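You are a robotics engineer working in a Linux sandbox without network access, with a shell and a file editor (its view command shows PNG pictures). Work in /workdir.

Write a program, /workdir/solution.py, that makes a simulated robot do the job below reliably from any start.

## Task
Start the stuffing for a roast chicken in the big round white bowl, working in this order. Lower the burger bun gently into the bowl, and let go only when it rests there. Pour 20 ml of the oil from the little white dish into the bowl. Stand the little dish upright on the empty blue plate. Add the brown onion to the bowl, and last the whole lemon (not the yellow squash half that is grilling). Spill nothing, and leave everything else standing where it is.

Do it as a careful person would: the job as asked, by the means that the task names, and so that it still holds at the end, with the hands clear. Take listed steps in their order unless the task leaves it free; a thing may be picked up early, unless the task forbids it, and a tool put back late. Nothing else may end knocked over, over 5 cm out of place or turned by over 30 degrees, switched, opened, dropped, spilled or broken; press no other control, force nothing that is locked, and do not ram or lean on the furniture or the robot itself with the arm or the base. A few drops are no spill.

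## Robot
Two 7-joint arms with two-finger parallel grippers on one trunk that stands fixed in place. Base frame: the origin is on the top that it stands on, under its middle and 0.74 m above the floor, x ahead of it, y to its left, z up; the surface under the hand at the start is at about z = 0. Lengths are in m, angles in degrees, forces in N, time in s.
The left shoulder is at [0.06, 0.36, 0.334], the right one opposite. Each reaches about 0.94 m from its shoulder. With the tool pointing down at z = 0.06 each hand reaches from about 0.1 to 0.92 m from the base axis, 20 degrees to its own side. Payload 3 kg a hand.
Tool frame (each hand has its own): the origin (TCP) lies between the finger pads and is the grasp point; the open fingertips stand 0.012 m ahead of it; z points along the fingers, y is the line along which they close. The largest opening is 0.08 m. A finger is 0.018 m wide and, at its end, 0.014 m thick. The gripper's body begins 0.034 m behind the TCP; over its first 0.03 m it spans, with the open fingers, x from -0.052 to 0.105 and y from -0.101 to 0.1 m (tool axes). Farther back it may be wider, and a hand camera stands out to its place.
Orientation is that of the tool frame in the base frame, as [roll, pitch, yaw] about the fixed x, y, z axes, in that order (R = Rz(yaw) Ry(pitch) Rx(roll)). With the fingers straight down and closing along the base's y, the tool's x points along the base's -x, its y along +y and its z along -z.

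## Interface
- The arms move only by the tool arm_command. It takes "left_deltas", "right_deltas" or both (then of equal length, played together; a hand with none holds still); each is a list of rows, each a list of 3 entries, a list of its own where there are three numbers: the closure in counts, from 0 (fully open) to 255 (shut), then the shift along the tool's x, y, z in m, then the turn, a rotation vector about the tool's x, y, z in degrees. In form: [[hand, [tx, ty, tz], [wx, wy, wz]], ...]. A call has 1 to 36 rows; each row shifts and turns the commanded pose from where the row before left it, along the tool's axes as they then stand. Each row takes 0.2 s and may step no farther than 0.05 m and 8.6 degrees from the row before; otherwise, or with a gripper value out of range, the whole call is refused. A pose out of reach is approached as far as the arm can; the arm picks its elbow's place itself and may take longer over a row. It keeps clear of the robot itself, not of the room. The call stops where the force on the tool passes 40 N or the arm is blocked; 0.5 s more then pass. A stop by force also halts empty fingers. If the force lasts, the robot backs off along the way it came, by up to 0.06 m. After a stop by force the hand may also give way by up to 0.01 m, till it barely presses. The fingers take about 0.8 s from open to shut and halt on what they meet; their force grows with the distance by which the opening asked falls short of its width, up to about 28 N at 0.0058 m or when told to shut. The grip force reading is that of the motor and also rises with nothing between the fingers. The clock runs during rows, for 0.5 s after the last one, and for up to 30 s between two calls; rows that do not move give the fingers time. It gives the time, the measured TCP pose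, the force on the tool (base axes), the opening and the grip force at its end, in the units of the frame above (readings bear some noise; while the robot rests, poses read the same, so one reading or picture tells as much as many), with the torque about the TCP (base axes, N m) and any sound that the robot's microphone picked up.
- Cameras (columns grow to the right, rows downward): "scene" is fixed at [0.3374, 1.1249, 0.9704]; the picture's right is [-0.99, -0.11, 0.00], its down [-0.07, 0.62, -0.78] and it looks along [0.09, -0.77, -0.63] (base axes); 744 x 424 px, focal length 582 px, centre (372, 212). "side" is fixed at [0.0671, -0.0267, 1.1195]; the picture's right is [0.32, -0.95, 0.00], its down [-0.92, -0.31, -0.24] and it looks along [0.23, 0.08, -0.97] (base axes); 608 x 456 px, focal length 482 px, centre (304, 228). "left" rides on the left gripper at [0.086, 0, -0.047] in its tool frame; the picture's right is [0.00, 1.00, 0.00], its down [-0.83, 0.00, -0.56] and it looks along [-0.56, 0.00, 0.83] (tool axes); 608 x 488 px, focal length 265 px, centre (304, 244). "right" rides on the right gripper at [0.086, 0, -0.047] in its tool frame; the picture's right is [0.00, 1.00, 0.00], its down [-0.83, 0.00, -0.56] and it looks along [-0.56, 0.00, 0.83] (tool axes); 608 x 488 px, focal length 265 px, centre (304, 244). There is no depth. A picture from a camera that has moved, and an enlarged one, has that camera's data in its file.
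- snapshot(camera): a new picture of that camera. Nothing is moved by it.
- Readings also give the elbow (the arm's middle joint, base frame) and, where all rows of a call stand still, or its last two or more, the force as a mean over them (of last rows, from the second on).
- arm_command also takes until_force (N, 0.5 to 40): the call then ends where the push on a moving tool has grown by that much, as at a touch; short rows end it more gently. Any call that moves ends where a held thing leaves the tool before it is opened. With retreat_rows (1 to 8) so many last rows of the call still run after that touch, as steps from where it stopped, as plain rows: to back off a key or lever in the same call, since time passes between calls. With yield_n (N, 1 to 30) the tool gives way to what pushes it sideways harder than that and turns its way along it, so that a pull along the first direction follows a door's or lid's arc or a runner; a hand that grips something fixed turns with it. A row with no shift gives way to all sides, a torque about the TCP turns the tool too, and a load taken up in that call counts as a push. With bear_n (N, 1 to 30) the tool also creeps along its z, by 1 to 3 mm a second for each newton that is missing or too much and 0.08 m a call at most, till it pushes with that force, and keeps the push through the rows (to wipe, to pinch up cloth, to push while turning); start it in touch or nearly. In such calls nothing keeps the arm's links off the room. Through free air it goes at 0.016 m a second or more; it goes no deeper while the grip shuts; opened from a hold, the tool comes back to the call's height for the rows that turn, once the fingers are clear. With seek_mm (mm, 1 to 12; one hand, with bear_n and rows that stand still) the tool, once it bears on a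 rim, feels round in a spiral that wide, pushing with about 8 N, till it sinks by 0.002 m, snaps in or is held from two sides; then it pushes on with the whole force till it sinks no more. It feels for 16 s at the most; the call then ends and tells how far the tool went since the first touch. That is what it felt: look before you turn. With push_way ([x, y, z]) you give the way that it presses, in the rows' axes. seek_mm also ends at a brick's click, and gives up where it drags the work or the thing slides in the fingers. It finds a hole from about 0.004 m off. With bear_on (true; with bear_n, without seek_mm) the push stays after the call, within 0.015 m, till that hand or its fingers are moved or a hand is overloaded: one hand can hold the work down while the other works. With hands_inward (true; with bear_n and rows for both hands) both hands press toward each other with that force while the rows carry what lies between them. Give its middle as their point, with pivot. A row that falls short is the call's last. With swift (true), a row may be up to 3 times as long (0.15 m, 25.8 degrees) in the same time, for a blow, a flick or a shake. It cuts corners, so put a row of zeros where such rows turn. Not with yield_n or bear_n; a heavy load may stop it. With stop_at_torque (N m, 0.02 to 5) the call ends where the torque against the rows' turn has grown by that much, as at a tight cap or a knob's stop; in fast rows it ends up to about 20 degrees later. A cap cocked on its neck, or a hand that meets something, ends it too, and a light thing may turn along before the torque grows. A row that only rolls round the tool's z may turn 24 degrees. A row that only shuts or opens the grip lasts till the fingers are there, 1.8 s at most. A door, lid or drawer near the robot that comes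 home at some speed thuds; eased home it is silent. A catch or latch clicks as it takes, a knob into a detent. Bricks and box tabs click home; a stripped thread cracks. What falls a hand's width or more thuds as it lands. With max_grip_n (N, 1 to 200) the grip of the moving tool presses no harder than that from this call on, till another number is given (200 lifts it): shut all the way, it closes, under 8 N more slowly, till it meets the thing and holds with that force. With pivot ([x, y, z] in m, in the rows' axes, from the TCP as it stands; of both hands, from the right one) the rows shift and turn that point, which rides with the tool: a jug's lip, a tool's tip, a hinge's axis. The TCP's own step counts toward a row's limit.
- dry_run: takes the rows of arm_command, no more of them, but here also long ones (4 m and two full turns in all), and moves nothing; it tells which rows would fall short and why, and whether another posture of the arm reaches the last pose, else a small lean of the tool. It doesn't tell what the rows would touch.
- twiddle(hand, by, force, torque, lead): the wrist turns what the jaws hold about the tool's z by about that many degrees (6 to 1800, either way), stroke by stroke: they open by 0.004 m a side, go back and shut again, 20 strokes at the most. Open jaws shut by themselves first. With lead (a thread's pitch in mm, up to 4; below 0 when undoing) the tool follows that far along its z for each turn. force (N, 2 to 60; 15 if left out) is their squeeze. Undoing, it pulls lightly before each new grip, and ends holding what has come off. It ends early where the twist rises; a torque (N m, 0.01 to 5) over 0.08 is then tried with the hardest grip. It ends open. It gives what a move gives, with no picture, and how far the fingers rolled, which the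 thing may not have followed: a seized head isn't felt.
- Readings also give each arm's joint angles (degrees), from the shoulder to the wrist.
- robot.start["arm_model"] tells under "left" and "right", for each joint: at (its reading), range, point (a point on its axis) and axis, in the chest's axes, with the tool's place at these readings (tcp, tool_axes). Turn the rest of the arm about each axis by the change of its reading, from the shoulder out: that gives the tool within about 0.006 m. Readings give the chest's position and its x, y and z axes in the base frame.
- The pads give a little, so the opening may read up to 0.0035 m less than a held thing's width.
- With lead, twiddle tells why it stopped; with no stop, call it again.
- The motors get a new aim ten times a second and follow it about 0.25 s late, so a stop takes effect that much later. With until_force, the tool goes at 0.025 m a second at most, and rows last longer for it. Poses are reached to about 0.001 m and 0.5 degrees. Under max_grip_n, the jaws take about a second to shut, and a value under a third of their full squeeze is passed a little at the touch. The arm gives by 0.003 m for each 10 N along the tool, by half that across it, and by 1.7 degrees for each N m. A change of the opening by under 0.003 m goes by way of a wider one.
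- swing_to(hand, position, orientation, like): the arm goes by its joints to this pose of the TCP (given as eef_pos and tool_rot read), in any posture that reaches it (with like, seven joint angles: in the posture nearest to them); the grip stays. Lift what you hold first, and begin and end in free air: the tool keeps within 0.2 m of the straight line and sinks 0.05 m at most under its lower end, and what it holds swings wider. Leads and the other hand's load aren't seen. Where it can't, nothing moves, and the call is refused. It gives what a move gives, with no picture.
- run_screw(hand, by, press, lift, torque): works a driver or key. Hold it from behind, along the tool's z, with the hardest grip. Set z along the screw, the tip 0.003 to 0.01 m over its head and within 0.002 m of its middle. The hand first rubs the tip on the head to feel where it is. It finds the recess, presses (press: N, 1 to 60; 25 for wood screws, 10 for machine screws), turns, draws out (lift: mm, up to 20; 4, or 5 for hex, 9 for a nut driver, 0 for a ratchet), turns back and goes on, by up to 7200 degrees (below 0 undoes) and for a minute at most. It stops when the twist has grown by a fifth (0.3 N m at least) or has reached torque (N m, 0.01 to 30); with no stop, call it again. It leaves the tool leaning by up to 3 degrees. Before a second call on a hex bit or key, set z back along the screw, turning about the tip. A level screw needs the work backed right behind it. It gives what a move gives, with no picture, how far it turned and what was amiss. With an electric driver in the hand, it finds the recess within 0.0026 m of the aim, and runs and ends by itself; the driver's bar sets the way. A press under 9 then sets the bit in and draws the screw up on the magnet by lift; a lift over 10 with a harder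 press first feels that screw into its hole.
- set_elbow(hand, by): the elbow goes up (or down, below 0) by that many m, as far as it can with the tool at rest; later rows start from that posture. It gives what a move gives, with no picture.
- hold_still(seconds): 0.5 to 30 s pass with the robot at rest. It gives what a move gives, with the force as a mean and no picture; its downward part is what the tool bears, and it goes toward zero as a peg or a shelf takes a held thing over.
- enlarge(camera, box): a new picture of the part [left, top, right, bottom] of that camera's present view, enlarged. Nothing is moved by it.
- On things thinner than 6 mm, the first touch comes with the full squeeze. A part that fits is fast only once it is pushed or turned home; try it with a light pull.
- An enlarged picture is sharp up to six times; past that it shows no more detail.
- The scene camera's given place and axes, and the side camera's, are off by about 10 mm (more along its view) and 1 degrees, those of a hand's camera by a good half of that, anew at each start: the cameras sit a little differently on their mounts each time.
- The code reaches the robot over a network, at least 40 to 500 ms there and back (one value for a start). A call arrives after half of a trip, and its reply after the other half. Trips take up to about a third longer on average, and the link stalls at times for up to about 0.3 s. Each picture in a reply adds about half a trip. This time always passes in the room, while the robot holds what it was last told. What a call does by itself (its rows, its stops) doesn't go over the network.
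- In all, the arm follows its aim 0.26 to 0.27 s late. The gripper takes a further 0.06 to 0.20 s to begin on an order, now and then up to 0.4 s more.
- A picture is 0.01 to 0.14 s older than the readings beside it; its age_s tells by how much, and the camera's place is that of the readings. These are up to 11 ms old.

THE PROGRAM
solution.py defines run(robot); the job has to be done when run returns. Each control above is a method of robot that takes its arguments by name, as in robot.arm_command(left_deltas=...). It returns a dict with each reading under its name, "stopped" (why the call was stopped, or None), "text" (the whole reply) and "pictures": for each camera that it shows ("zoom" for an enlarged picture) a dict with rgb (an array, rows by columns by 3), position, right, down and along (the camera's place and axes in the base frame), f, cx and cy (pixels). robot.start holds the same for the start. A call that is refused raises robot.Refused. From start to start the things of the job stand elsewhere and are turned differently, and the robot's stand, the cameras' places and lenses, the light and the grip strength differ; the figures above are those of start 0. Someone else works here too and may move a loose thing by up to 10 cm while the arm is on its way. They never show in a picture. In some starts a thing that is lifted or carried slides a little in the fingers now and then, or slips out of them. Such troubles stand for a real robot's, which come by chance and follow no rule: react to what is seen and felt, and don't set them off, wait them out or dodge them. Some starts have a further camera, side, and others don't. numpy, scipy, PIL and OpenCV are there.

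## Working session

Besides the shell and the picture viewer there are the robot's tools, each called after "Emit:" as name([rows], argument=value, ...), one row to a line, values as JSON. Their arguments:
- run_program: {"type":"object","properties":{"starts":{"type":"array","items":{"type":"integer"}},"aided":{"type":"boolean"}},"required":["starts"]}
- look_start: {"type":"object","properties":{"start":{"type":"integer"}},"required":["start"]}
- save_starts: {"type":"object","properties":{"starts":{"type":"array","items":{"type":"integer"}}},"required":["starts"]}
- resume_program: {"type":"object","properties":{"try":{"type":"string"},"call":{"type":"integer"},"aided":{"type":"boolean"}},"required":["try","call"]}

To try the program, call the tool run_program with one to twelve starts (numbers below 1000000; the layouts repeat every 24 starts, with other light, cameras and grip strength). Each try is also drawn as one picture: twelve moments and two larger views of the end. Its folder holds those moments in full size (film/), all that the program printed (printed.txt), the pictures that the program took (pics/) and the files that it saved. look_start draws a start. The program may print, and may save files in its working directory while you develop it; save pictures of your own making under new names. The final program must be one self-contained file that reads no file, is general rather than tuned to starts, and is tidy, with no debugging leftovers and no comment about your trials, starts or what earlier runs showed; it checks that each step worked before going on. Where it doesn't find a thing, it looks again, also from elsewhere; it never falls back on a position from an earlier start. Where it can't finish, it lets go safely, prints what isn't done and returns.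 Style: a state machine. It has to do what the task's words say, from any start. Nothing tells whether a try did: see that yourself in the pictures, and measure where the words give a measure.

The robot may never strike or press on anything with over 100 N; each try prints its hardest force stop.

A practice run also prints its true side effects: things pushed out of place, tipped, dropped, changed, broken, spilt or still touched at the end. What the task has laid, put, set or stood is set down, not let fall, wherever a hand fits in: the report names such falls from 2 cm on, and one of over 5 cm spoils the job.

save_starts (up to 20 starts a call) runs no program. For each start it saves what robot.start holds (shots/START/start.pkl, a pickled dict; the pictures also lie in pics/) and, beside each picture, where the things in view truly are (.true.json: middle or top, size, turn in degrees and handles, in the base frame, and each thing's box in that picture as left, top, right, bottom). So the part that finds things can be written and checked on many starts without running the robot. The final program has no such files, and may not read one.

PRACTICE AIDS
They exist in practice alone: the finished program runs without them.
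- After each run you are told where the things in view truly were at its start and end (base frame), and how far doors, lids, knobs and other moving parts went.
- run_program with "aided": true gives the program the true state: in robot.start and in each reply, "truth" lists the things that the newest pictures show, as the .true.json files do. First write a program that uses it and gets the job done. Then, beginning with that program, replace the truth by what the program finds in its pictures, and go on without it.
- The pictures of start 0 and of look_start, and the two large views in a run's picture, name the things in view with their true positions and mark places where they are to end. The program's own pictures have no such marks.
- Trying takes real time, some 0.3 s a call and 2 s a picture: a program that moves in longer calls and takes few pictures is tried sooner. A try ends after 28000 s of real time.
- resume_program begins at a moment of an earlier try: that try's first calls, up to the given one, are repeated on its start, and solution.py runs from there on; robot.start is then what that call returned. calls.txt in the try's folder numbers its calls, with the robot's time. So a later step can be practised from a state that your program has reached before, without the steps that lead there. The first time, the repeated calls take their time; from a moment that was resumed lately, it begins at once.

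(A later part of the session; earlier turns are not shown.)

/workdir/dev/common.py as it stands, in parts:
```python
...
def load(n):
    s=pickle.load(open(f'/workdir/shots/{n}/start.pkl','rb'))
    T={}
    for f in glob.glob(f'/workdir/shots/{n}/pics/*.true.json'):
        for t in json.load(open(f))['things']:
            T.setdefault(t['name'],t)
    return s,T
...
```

View /workdir/dev/v.png

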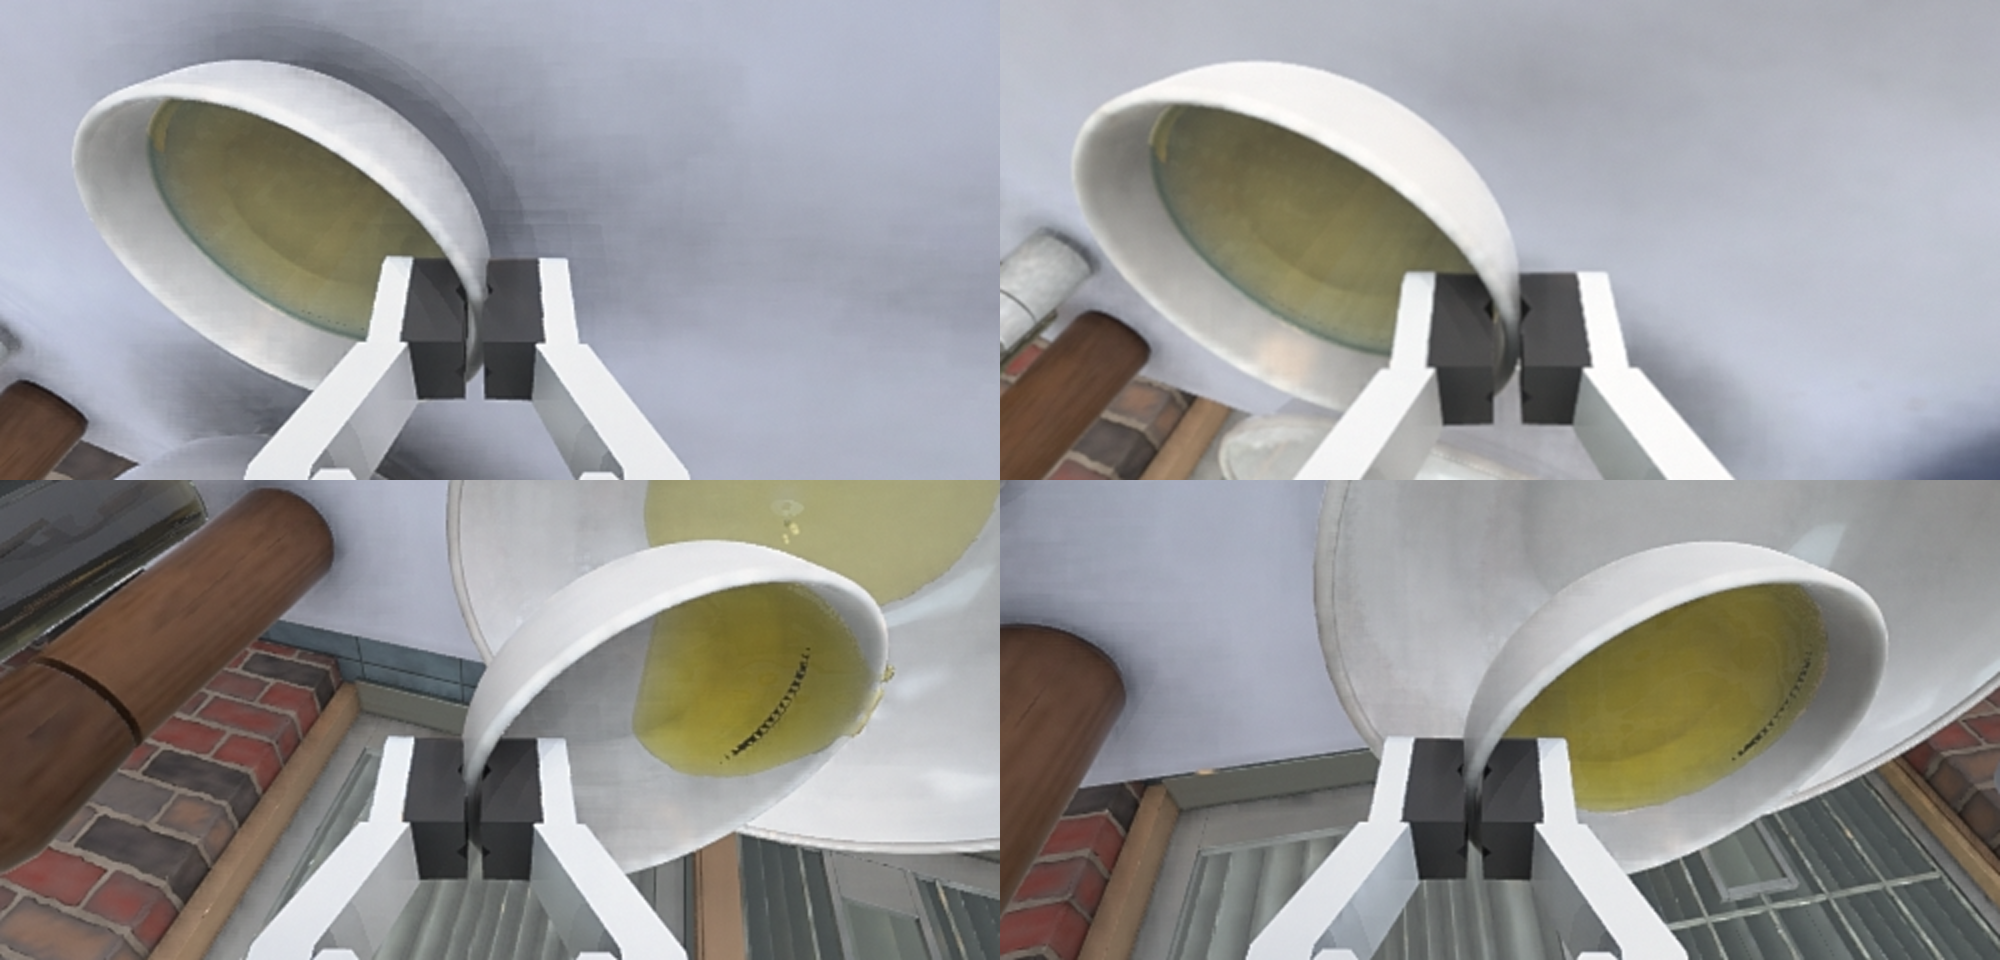

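```bash
cd /workdir && ls . dev runs shots/0 shots/0/pics 2>/dev/null; cat dev/base.py; cat dev/common.py; cat dev/kin.py
```

```text
.:
dev
pics
runs
shots
solution.py
start0

dev:
base.py
common.py
kin.py
sheet_scene0.png
sheet_scene1.png
sheet_side0.png
sheet_side1.png
t1.py
tile.py
v.png

runs:
003_start0
004_start5
005_start10
006_start10
007_start10
008_start9
009_start9
010_start9
011_start12
011_start20
011_start6
011_start9

shots/0:
pics
start.pkl

shots/0/pics:
000_left.json
000_left.png
000_left.true.json
000_right.json
000_right.png
000_right.true.json
000_scene.json
000_scene.png
000_scene.true.json
000_side.json
000_side.png
000_side.true.json
import numpy as np, pickle
from scipy.spatial.transform import Rotation as Rot
def pose(r,h):
    return np.array(r[h+'_eef_pos']), Rot.from_euler('xyz',r[h+'_tool_rot'],degrees=True).as_matrix()
def rows_to(p,R,p1,R1,grip,step=0.045,ang=8.0):
    w=Rot.from_matrix(R.T@R1).as_rotvec()
    n=int(max(1,np.ceil(np.linalg.norm(p1-p)/step),np.ceil(np.degrees(np.linalg.norm(w))/ang)))
    out=[]
    for i in range(n):
        Ri=R@Rot.from_rotvec(w*i/n).as_matrix()
        out.append([grip,(Ri.T@(p1-p)/n).tolist(),np.degrees(w/n).tolist()])
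    return out
def frame(z,x):
    z=np.array(z,float); z/=np.linalg.norm(z); x=np.array(x,float); x-=z*(x@z); x/=np.linalg.norm(x)
    return np.stack([x,np.cross(z,x),z],1)
def side(az,al,sg=1):
    a=np.radians(az); al=np.radians(al)
    z=np.array([np.cos(a)*np.cos(al),np.sin(a)*np.cos(al),-np.sin(al)])
    return frame(z,sg*np.array([-np.sin(a),np.cos(a),0]))
def hd(az): return np.array([np.cos(np.radians(az)),np.sin(np.radians(az)),0])
Z=np.array([0,0,1.])
def cnt(g): return int(round(255*(1-g/0.08)))
class B:
    def __init__(s,robot):
        s.robot=robot; s.r=robot.start; s.g={h:(cnt(min(0.08,s.r[h+'_finger_gap'])) if s.r[h+'_gripper_force']<2 else 255) for h in ('left','right')}; s.cmd={h:pose(s.r,h) for h in s.g}; s.T={}; s.note(s.r)
    def note(s,r):
        for t in r.get('truth',[]): s.T[t['name']]=t
    def go(s,h,p1=None,R1=None,grip=None,step=0.045,ang=8.0,**kw):
        p,R=s.cmd[h]
        if R1 is None: R1=R
        if p1 is None: p1=p
        p1=np.array(p1,float)
        if grip is not None: s.g[h]=grip
        rows=rows_to(p,R,p1,R1,s.g[h],step,ang); s.cmd[h]=(p1,R1)
        for i in range(0,len(rows),36):
            s.r=s.robot.arm_command(**{h+'_deltas':rows[i:i+36]},**kw)
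            if s.r['stopped']: print('STOP',s.r['stopped']); s.cmd[h]=pose(s.r,h); break
        q,Q=pose(s.r,h)
        extra={k:v for k,v in s.r.items() if not k.startswith(('left_','right_','chest','right j','left j')) and k not in('t','text','stopped','truth','pictures')}
        print(h,'t',s.r['t'],'at',q,'err',np.round(q-p1,4),round(np.degrees(Rot.from_matrix(Q.T@R1).magnitude()),2),'F',s.r[h+'_wrist_force'],'gap',s.r[h+'_finger_gap'],s.r[h+'_gripper_force'],'J',np.round(s.r[h+'_joint angles']).astype(int),extra or '')
        return s.r
    def snap(s,c,*names):
        r=s.robot.snapshot(camera=c); s.note(r)
        for n in names: print('   ',[t for t in r['truth'] if t['name']==n])
        return r['pictures'][c]
    def weigh(s,h,sec=10):
        s.r=s.robot.hold_still(seconds=sec); print('   mean',s.r[h+'_mean force'],'tq',s.r[h+'_wrist_torque']); return s.r[h+'_mean force']
    def zoom(s,c,P,half):
        k=s.robot.start['pictures'][c]; d=np.array(P)-k['position']; z=d@k['along']; u=k['cx']+k['f']*(d@k['right'])/z; v=k['cy']+k['f']*(d@k['down'])/z; w=k['f']*half/z; H,W=k['rgb'].shape[:2]
        r=s.robot.enlarge(camera=c,box=[int(max(0,u-w)),int(max(0,v-w*.7)),int(min(W,u+w)),int(min(H,v+w*.7))]); s.note(r)
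    def truth(s,name): return s.T[name]
    def at(s,name): return np.array(s.T[name]['centre'])
def rimgrip(phi,t,sg=1):
    u=hd(phi); z=-Z*np.cos(np.radians(t))-u*np.sin(np.radians(t))
    return frame(z,sg*np.cross(Z,u))
def turn(axis,deg): return Rot.from_rotvec(np.radians(deg)*np.array(axis)).as_matrix()
import pickle, json, glob, os, numpy as np
def load(n):
    s=pickle.load(open(f'/workdir/shots/{n}/start.pkl','rb'))
    T={}
    for f in glob.glob(f'/workdir/shots/{n}/pics/*.true.json'):
        for t in json.load(open(f))['things']:
            T.setdefault(t['name'],t)
    return s,T
import cv2
def pic(path):
    c=json.load(open(path[:-4]+'.json')); c={k:(np.array(v) if isinstance(v,list) else v) for k,v in c.items()}
    c['rgb']=cv2.imread(path)[:,:,::-1].copy(); return c
def rays(c,uv):
    uv=np.atleast_2d(uv).astype(float)
    d=c['along']+np.outer((uv[:,0]-c['cx'])/c['f'],c['right'])+np.outer((uv[:,1]-c['cy'])/c['f'],c['down'])
    return d/np.linalg.norm(d,axis=1)[:,None]
def proj(c,P):
    d=np.atleast_2d(P)-c['position']; z=d@c['along']
    return np.stack([c['cx']+c['f']*(d@c['right'])/z,c['cy']+c['f']*(d@c['down'])/z],1)
def rectify(c,o,u,v,ur,vr,s=4000):
    U,V=np.meshgrid(np.arange(ur[0],ur[1],1/s),np.arange(vr[1],vr[0],-1/s))
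    P=np.array(o)+U[...,None]*np.array(u)+V[...,None]*np.array(v)
    q=proj(c,P.reshape(-1,3)).reshape(U.shape+(2,)).astype(np.float32)
    im=cv2.remap(c['rgb'],q[...,0]-.5,q[...,1]-.5,cv2.INTER_CUBIC)
    for a in np.arange(np.ceil(ur[0]*100),ur[1]*100):
        x=int((a/100-ur[0])*s); cv2.line(im,(x,0),(x,im.shape[0]),(255,0,0) if a%5==0 else (120,120,255),1); cv2.putText(im,'%d'%a,(x+2,10),0,0.35,(255,0,0))
    for a in np.arange(np.ceil(vr[0]*100),vr[1]*100):
        y=int((vr[1]-a/100)*s); cv2.line(im,(0,y),(im.shape[1],y),(255,0,0) if a%5==0 else (120,120,255),1); cv2.putText(im,'%d'%a,(2,y-2),0,0.35,(255,0,0))
    return im
def save(n,im): cv2.imwrite(n,np.ascontiguousarray(im[:,:,::-1]))
import numpy as np
from scipy.spatial.transform import Rotation as Rot
def rotm(a,t):
    K=np.array([[0,-a[2],a[1]],[a[2],0,-a[0]],[-a[1],a[0],0]])
    return np.eye(3)+np.sin(t)*K+(1-np.cos(t))*K@K
class Kin:
    def __init__(s,start,h):
        m=start['arm_model'][h]; c=np.array(start['chest position'])
        s.at=np.radians(m['at']); s.lo,s.hi=np.radians(m['range']).T
        s.pt=np.array(m['point'])+c; s.ax=np.array(m['axis']); s.ax/=np.linalg.norm(s.ax,axis=1)[:,None]
        s.tcp=np.array(m['tcp'])+c; s.R=np.array(m['tool_axes']).T
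    def fk(s,q):
        R=np.eye(3); t=np.zeros(3); P=[];A=[]
        for i in range(7):
            P.append(R@s.pt[i]+t); A.append(R@s.ax[i])
            Q=rotm(s.ax[i],q[i]-s.at[i]); t=t+R@(s.pt[i]-Q@s.pt[i]); R=R@Q
        return R@s.tcp+t,R@s.R,np.array(P),np.array(A)
    def ik(s,p,R,q,it=100,w=0.1):
        q=q.copy()
        for k in range(it):
            x,X,P,A=s.fk(q)
            e=np.r_[p-x,0.3*Rot.from_matrix(R@X.T).as_rotvec()]
            J=np.r_[np.cross(A,x-P).T,0.3*A.T]
            Ji=J.T@np.linalg.inv(J@J.T+1e-4*np.eye(6))
            u=(q-(s.lo+s.hi)/2)/((s.hi-s.lo)/2)
            dq=Ji@e+(np.eye(7)-Ji@J)@(-w*u**5)*(k<it-15)
            dq*=min(1,0.3/np.abs(dq).max())
            q=np.clip(q+dq,s.lo,s.hi)
        return q,np.linalg.norm(e)
    def margin(s,q): return np.degrees(np.minimum(q-s.lo,s.hi-q).min())
```

```bash
cd /workdir && cat solution.py | tail -80; python3 - <<'E'
import pickle
s=pickle.load(open('shots/0/start.pkl','rb'))
print(s.keys())
print(s['arm_model'])
print(s['text'])
E
cat shots/0/pics/*right*.true.json | head -c 5000
```

```text
from scipy.spatial.transform import Rotation as Rot
def pose(r,h):
    return np.array(r[h+'_eef_pos']), Rot.from_euler('xyz',r[h+'_tool_rot'],degrees=True).as_matrix()
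def rows_to(p,R,p1,R1,grip,step=0.045,ang=8.0):
    w=Rot.from_matrix(R.T@R1).as_rotvec()
    n=int(max(1,np.ceil(np.linalg.norm(p1-p)/step),np.ceil(np.degrees(np.linalg.norm(w))/ang)))
    out=[]
    for i in range(n):
        Ri=R@Rot.from_rotvec(w*i/n).as_matrix()
        out.append([grip,(Ri.T@(p1-p)/n).tolist(),np.degrees(w/n).tolist()])
    return out
def frame(z,x):
    z=np.array(z,float); z/=np.linalg.norm(z); x=np.array(x,float); x-=z*(x@z); x/=np.linalg.norm(x)
    return np.stack([x,np.cross(z,x),z],1)
def side(az,al,sg=1):
    a=np.radians(az); al=np.radians(al)
    z=np.array([np.cos(a)*np.cos(al),np.sin(a)*np.cos(al),-np.sin(al)])
    return frame(z,sg*np.array([-np.sin(a),np.cos(a),0]))
def hd(az): return np.array([np.cos(np.radians(az)),np.sin(np.radians(az)),0])
Z=np.array([0,0,1.])
def cnt(g): return int(round(255*(1-g/0.08)))
class B:
    def __init__(s,robot):
        s.robot=robot; s.r=robot.start; s.g={h:(cnt(min(0.08,s.r[h+'_finger_gap'])) if s.r[h+'_gripper_force']<2 else 255) for h in ('left','right')}; s.cmd={h:pose(s.r,h) for h in s.g}; s.T={}; s.note(s.r)
    def note(s,r):
        for t in r.get('truth',[]): s.T[t['name']]=t
    def go(s,h,p1=None,R1=None,grip=None,step=0.045,ang=8.0,**kw):
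        p,R=s.cmd[h]
        if R1 is None: R1=R
        if p1 is None: p1=p
        p1=np.array(p1,float)
        if grip is not None: s.g[h]=grip
        rows=rows_to(p,R,p1,R1,s.g[h],step,ang); s.cmd[h]=(p1,R1)
        for i in range(0,len(rows),36):
            s.r=s.robot.arm_command(**{h+'_deltas':rows[i:i+36]},**kw)
            if s.r['stopped']: print('STOP',s.r['stopped']); s.cmd[h]=pose(s.r,h); break
        q,Q=pose(s.r,h)
        extra={k:v for k,v in s.r.items() if not k.startswith(('left_','right_','chest','right j','left j')) and k not in('t','text','stopped','truth','pictures')}
        print(h,'t',s.r['t'],'at',q,'err',np.round(q-p1,4),round(np.degrees(Rot.from_matrix(Q.T@R1).magnitude()),2),'F',s.r[h+'_wrist_force'],'gap',s.r[h+'_finger_gap'],s.r[h+'_gripper_force'],'J',np.round(s.r[h+'_joint angles']).astype(int),extra or '')
        return s.r
    def snap(s,c,*names):
        r=s.robot.snapshot(camera=c); s.note(r)
        for n in names: print('   ',[t for t in r['truth'] if t['name']==n])
        return r['pictures'][c]
    def weigh(s,h,sec=10):
        s.r=s.robot.hold_still(seconds=sec); print('   mean',s.r[h+'_mean force'],'tq',s.r[h+'_wrist_torque']); return s.r[h+'_mean force']
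    def zoom(s,c,P,half):
        k=s.robot.start['pictures'][c]; d=np.array(P)-k['position']; z=d@k['along']; u=k['cx']+k['f']*(d@k['right'])/z; v=k['cy']+k['f']*(d@k['down'])/z; w=k['f']*half/z; H,W=k['rgb'].shape[:2]
        r=s.robot.enlarge(camera=c,box=[int(max(0,u-w)),int(max(0,v-w*.7)),int(min(W,u+w)),int(min(H,v+w*.7))]); s.note(r)
    def truth(s,name): return s.T[name]
    def at(s,name): return np.array(s.T[name]['centre'])
def rimgrip(phi,t,sg=1):
    u=hd(phi); z=-Z*np.cos(np.radians(t))-u*np.sin(np.radians(t))
    return frame(z,sg*np.cross(Z,u))
def turn(axis,deg): return Rot.from_rotvec(np.radians(deg)*np.array(axis)).as_matrix()
def run(robot):
    b=B(robot); D='white oil dish'
    import io,contextlib
    out=[]
    def c():
        b.snap('right'); t=b.T[D]; out.append(f"dish {t['centre']} {t.get('tilt')} {t.get('foot_top_z')} gap {b.r['right_finger_gap']} {b.r['right_gripper_force']} F {b.r['right_wrist_force']}")
    def zoom(h,P,half):
        k=b.snap(h); d=np.array(P)-k['position']; z=d@k['along']; u=k['cx']+k['f']*(d@k['right'])/z; v=k['cy']+k['f']*(d@k['down'])/z; w=k['f']*half/z; H,W=k['rgb'].shape[:2]
        robot.enlarge(camera=h,box=[int(max(0,u-w)),int(max(0,v-w*.8)),int(min(W,u+w)),int(min(H,v+w*.8))])
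    with contextlib.redirect_stdout(io.StringIO()):
        dish=b.at(D)
        phi=90; R=rimgrip(phi,16,1); u=hd(phi)
        b.go('right',dish+[0,0,0.3],frame(-Z,[-1,0,0]))
        b.go('right',dish+[0.02,0,0.06]); zoom('right',dish,0.07)
        tip=np.r_[dish[:2],0.020]+0.0385*u; G=tip-0.012*R[:,2]
        b.go('right',G-0.03*R[:,2],R,grip=cnt(0.024)); c()
        b.go('right',G,R,step=0.005); c()
        b.go('right',grip=255,max_grip_n=200); c()
        b.go('right',G+0.05*Z,step=0.005); c()
        lip0=np.r_[dish[:2],0.03]-0.041*u-G; L=G+lip0+0.05*Z
        ax=np.cross(Z,-u)
        for a in (20,40,60,80):
            Q=turn(ax,a); b.go('right',L-Q@lip0+Z*a*0.001,Q@R,ang=3)
        robot.hold_still(seconds=5); c()
    print('\n'.join(out))
dict_keys(['stopped', 'text', 't', 'left_eef_pos', 'left_tool_rot', 'left_wrist_force', 'left_wrist_torque', 'left_finger_gap', 'left_gripper_force', 'left_joint angles', 'left_elbow', 'right_eef_pos', 'right_tool_rot', 'right_wrist_force', 'right_wrist_torque', 'right_finger_gap', 'right_gripper_force', 'right_joint angles', 'right_elbow', 'chest position', 'chest axes', 'pictures', 'arm_model'])
{'left': {'at': [6.52, 8.6, 4.57, 105.35, -0.74, 66.07, 11.34], 'range': [[-164.0, 164.0], [-99.0, 99.0], [-164.0, 164.0], [6.0, 174.0], [-164.0, 164.0], [-33.0, 179.0], [-209.0, 119.0]], 'point': [[0.06, 0.36, 0.0], [0.06, 0.36, 0.0], [0.107, 0.3546, 0.3125], [0.187, 0.3389, 0.3002], [0.5642, 0.2643, 0.2198], [0.5642, 0.2643, 0.2198], [0.6505, 0.247, 0.1128]], 'axis': [[0.0, 0.0, -1.0], [0.1135, 0.9935, 0.0], [-0.1486, 0.017, -0.9888], [0.1914, 0.9814, -0.0119], [-0.8962, 0.1797, 0.4056], [0.1966, 0.9805, 0.0], [0.0, 0.0, 1.0]], 'slides': [False, False, False, False, False, False, False], 'tcp': [0.6505, 0.247, 0.0128], 'tool_axes':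 [[-1.0, -0.0001, 0.0], [-0.0001, 1.0, 0.0], [0.0, 0.0, -1.0]]}, 'right': {'at': [6.19, -3.91, 4.39, 118.91, 0.33, 64.98, 10.42], 'range': [[-164.0, 164.0], [-99.0, 99.0], [-164.0, 164.0], [6.0, 174.0], [-164.0, 164.0], [-33.0, 179.0], [-209.0, 119.0]], 'point': [[0.06, -0.36, 0.0], [0.06, -0.36, 0.0], [0.0386, -0.3623, 0.3153], [0.1195, -0.3472, 0.3209], [0.496, -0.2775, 0.2333], [0.496, -0.2775, 0.2333], [0.5825, -0.2616, 0.1263]], 'axis': [[0.0, 0.0, 1.0], [-0.1077, 0.9942, 0.0], [-0.0677, -0.0073, 0.9977], [-0.1833, 0.983, -0.0052], [0.8912, 0.1639, -0.4229], [-0.1809, 0.9835, 0.0], [0.0, 0.0, -1.0]], 'slides': [False, False, False, False, False, False, False], 'tcp': [0.5825, -0.2616, 0.0263], 'tool_axes': [[-1.0, 0.0, 0.0], [0.0, 1.0, 0.0], [0.0, 0.0, -1.0]]}}
t: 0.0
left_eef_pos: [0.6506, 0.2472, 0.3469]
left_tool_rot: [180.0, 0.0, -180.0]
left_wrist_force: [-0.4, -0.5, 0.2]
left_wrist_torque: [-0.03, -0.01, 0.0]
left_finger_gap: 0.08
left_gripper_force: 0.0
left_joint angles: [6.5, 8.6, 4.6, 105.4, -0.7, 66.1, 11.3]
left_elbow: [0.1887, 0.3383, 0.6335]
right_eef_pos: [0.5826, -0.2617, 0.3602]
right_tool_rot: [180.0, 0.0, 180.0]
right_wrist_force: [0.4, -0.5, -0.9]
right_wrist_torque: [-0.03, 0.0, 0.03]
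right_finger_gap: 0.0801
right_gripper_force: 0.1
right_joint angles: [6.2, -3.9, 4.4, 118.9, 0.3, 65.0, 10.4]
right_elbow: [0.1175, -0.3447, 0.6545]
chest position: [0.0001, 0.0001, 0.3341]
chest axes: [[1.0, 0.0, 0.0], [0.0, 1.0, 0.0], [0.0, 0.0, 1.0]]
{"time_s": 0.0, "things": [{"name": "burger bun", "centre": [0.32, 0.228, 0.138], "corners": [[0.371, 0.243, 0.146], [0.299, 0.276, 0.143], [0.269, 0.213, 0.144], [0.324, 0.176, 0.143]], "top_z": 0.168}, {"name": "white vegetable bowl", "centre": [0.619, -0.172, 0.033], "size": [0.22, 0.214, 0.066], "yaw": 170.0, "tilt": 0, "foot_top_z": [0.0, 0.066], "box": [288, 79, 455, 243]}, {"name": "white oil dish", "centre": [0.383, -0.218, 0.015], "size": [0.085, 0.083, 0.03], "yaw": -55.0, "tilt": 0, "foot_top_z": [0.0, 0.03]}, {"name": "blue meat plate", "centre": [0.58, 0.21, 0.013], "size": [0.27, 0.266, 0.025], "yaw": -90.0, "tilt": 0, "foot_top_z": [0.0, 0.025], "box": [534, 64, 608, 224]}, {"name": "onion", "centre": [0.243, 0.367, 0.039], "size": [0.073, 0.073, 0.077], "yaw": 179.0, "tilt": 0, "foot_top_z": [0.0, 0.077]}, {"name": "lemon", "centre": [0.235, -0.107, 0.029], "corners": [[0.28, -0.113, 0.026], [0.235, -0.078, 0.031], [0.195, -0.1, 0.031], [0.236, -0.136, 0.032]], "top_z": 0.057}, {"name": "lid", "centre": [0.65, -0.43, 0.282], "size": [0.033, 0.033, 0.02], "yaw": -70.0, "tilt": 0, "foot_top_z": [0.272, 0.292], "box": [38, 289, 107, 341]}, {"name": "olive oil bottle", "centre": [0.65, -0.43, 0.144], "size": [0.062, 0.062, 0.288], "yaw": -70.0, "tilt": 0, "foot_top_z": [0.0, 0.288], "box": [67, 159, 221, 312]}, {"name": "pepper mill", "centre": [0.67, -0.35, 0.09], "size": [0.056, 0.056, 0.18], "yaw": -90.0, "tilt": 0, "foot_top_z": [0.0, 0.18], "box": [207, 177, 267, 262]}, {"name": "barbecue sauce bottle flip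 lid", "centre": [0.38, -0.44, 0.2], "handles": [[0.376, -0.462, 0.197]], "moves": "turns", "axis": [-0.98, 0.17, 0.0], "pivot": [0.383, -0.42, 0.197], "now": -0.0, "shut_open": [0.0, 150.0]}, {"name": "yellow squash half", "centre": [0.487, 0.48, 0.209], "size": [0.053, 0.053, 0.02], "yaw": -90.0, "tilt": 0, "foot_top_z": [0.199, 0.219]}, {"name": "salt shaker", "centre": [0.58, -0.34, 0.044], "size": [0.042, 0.042, 0.088], "yaw": -90.0, "tilt": 0, "foot_top_z": [0.0, 0.088], "box": [226, 119, 264, 162]}, {"name": "dial", "centre": [0.5, -0.43, 0.048], "moves": "turns", "axis": [0.0, 0.0, -1.0], "pivot": [0.5, -0.43, 0.039], "now": 0.0, "shut_open": [0.0, 355.0], "box": [127, 35, 189, 100]}, {"name": "thick chicken breast", "centre": [0.558, 0.585, 0.216], "corners": [[0.608, 0.579, 0.22], [0.54, 0.638, 0.212], [0.511, 0.579, 0.218], [0.553, 0.534, 0.219]], "top_z": 0.244}, {"name": "short tongs", "centre": [0.818, 0.304, 0.019], "size": [0.245, 0.034, 0.037], "yaw": 175.0, "tilt": 0, "foot_top_z": [0.0, 0.037], "handles": [[0.83, 0.304, 0.016]], "box": [555, 242, 608, 312]}, {"name": "barbecue sauce bottle", "centre": [0.38, -0.44, 0.098], "size": [0.082, 0.052, 0.195], "yaw": -10.0, "tilt": 0, "foot_top_z": [0.0, 0.195]}]}
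```

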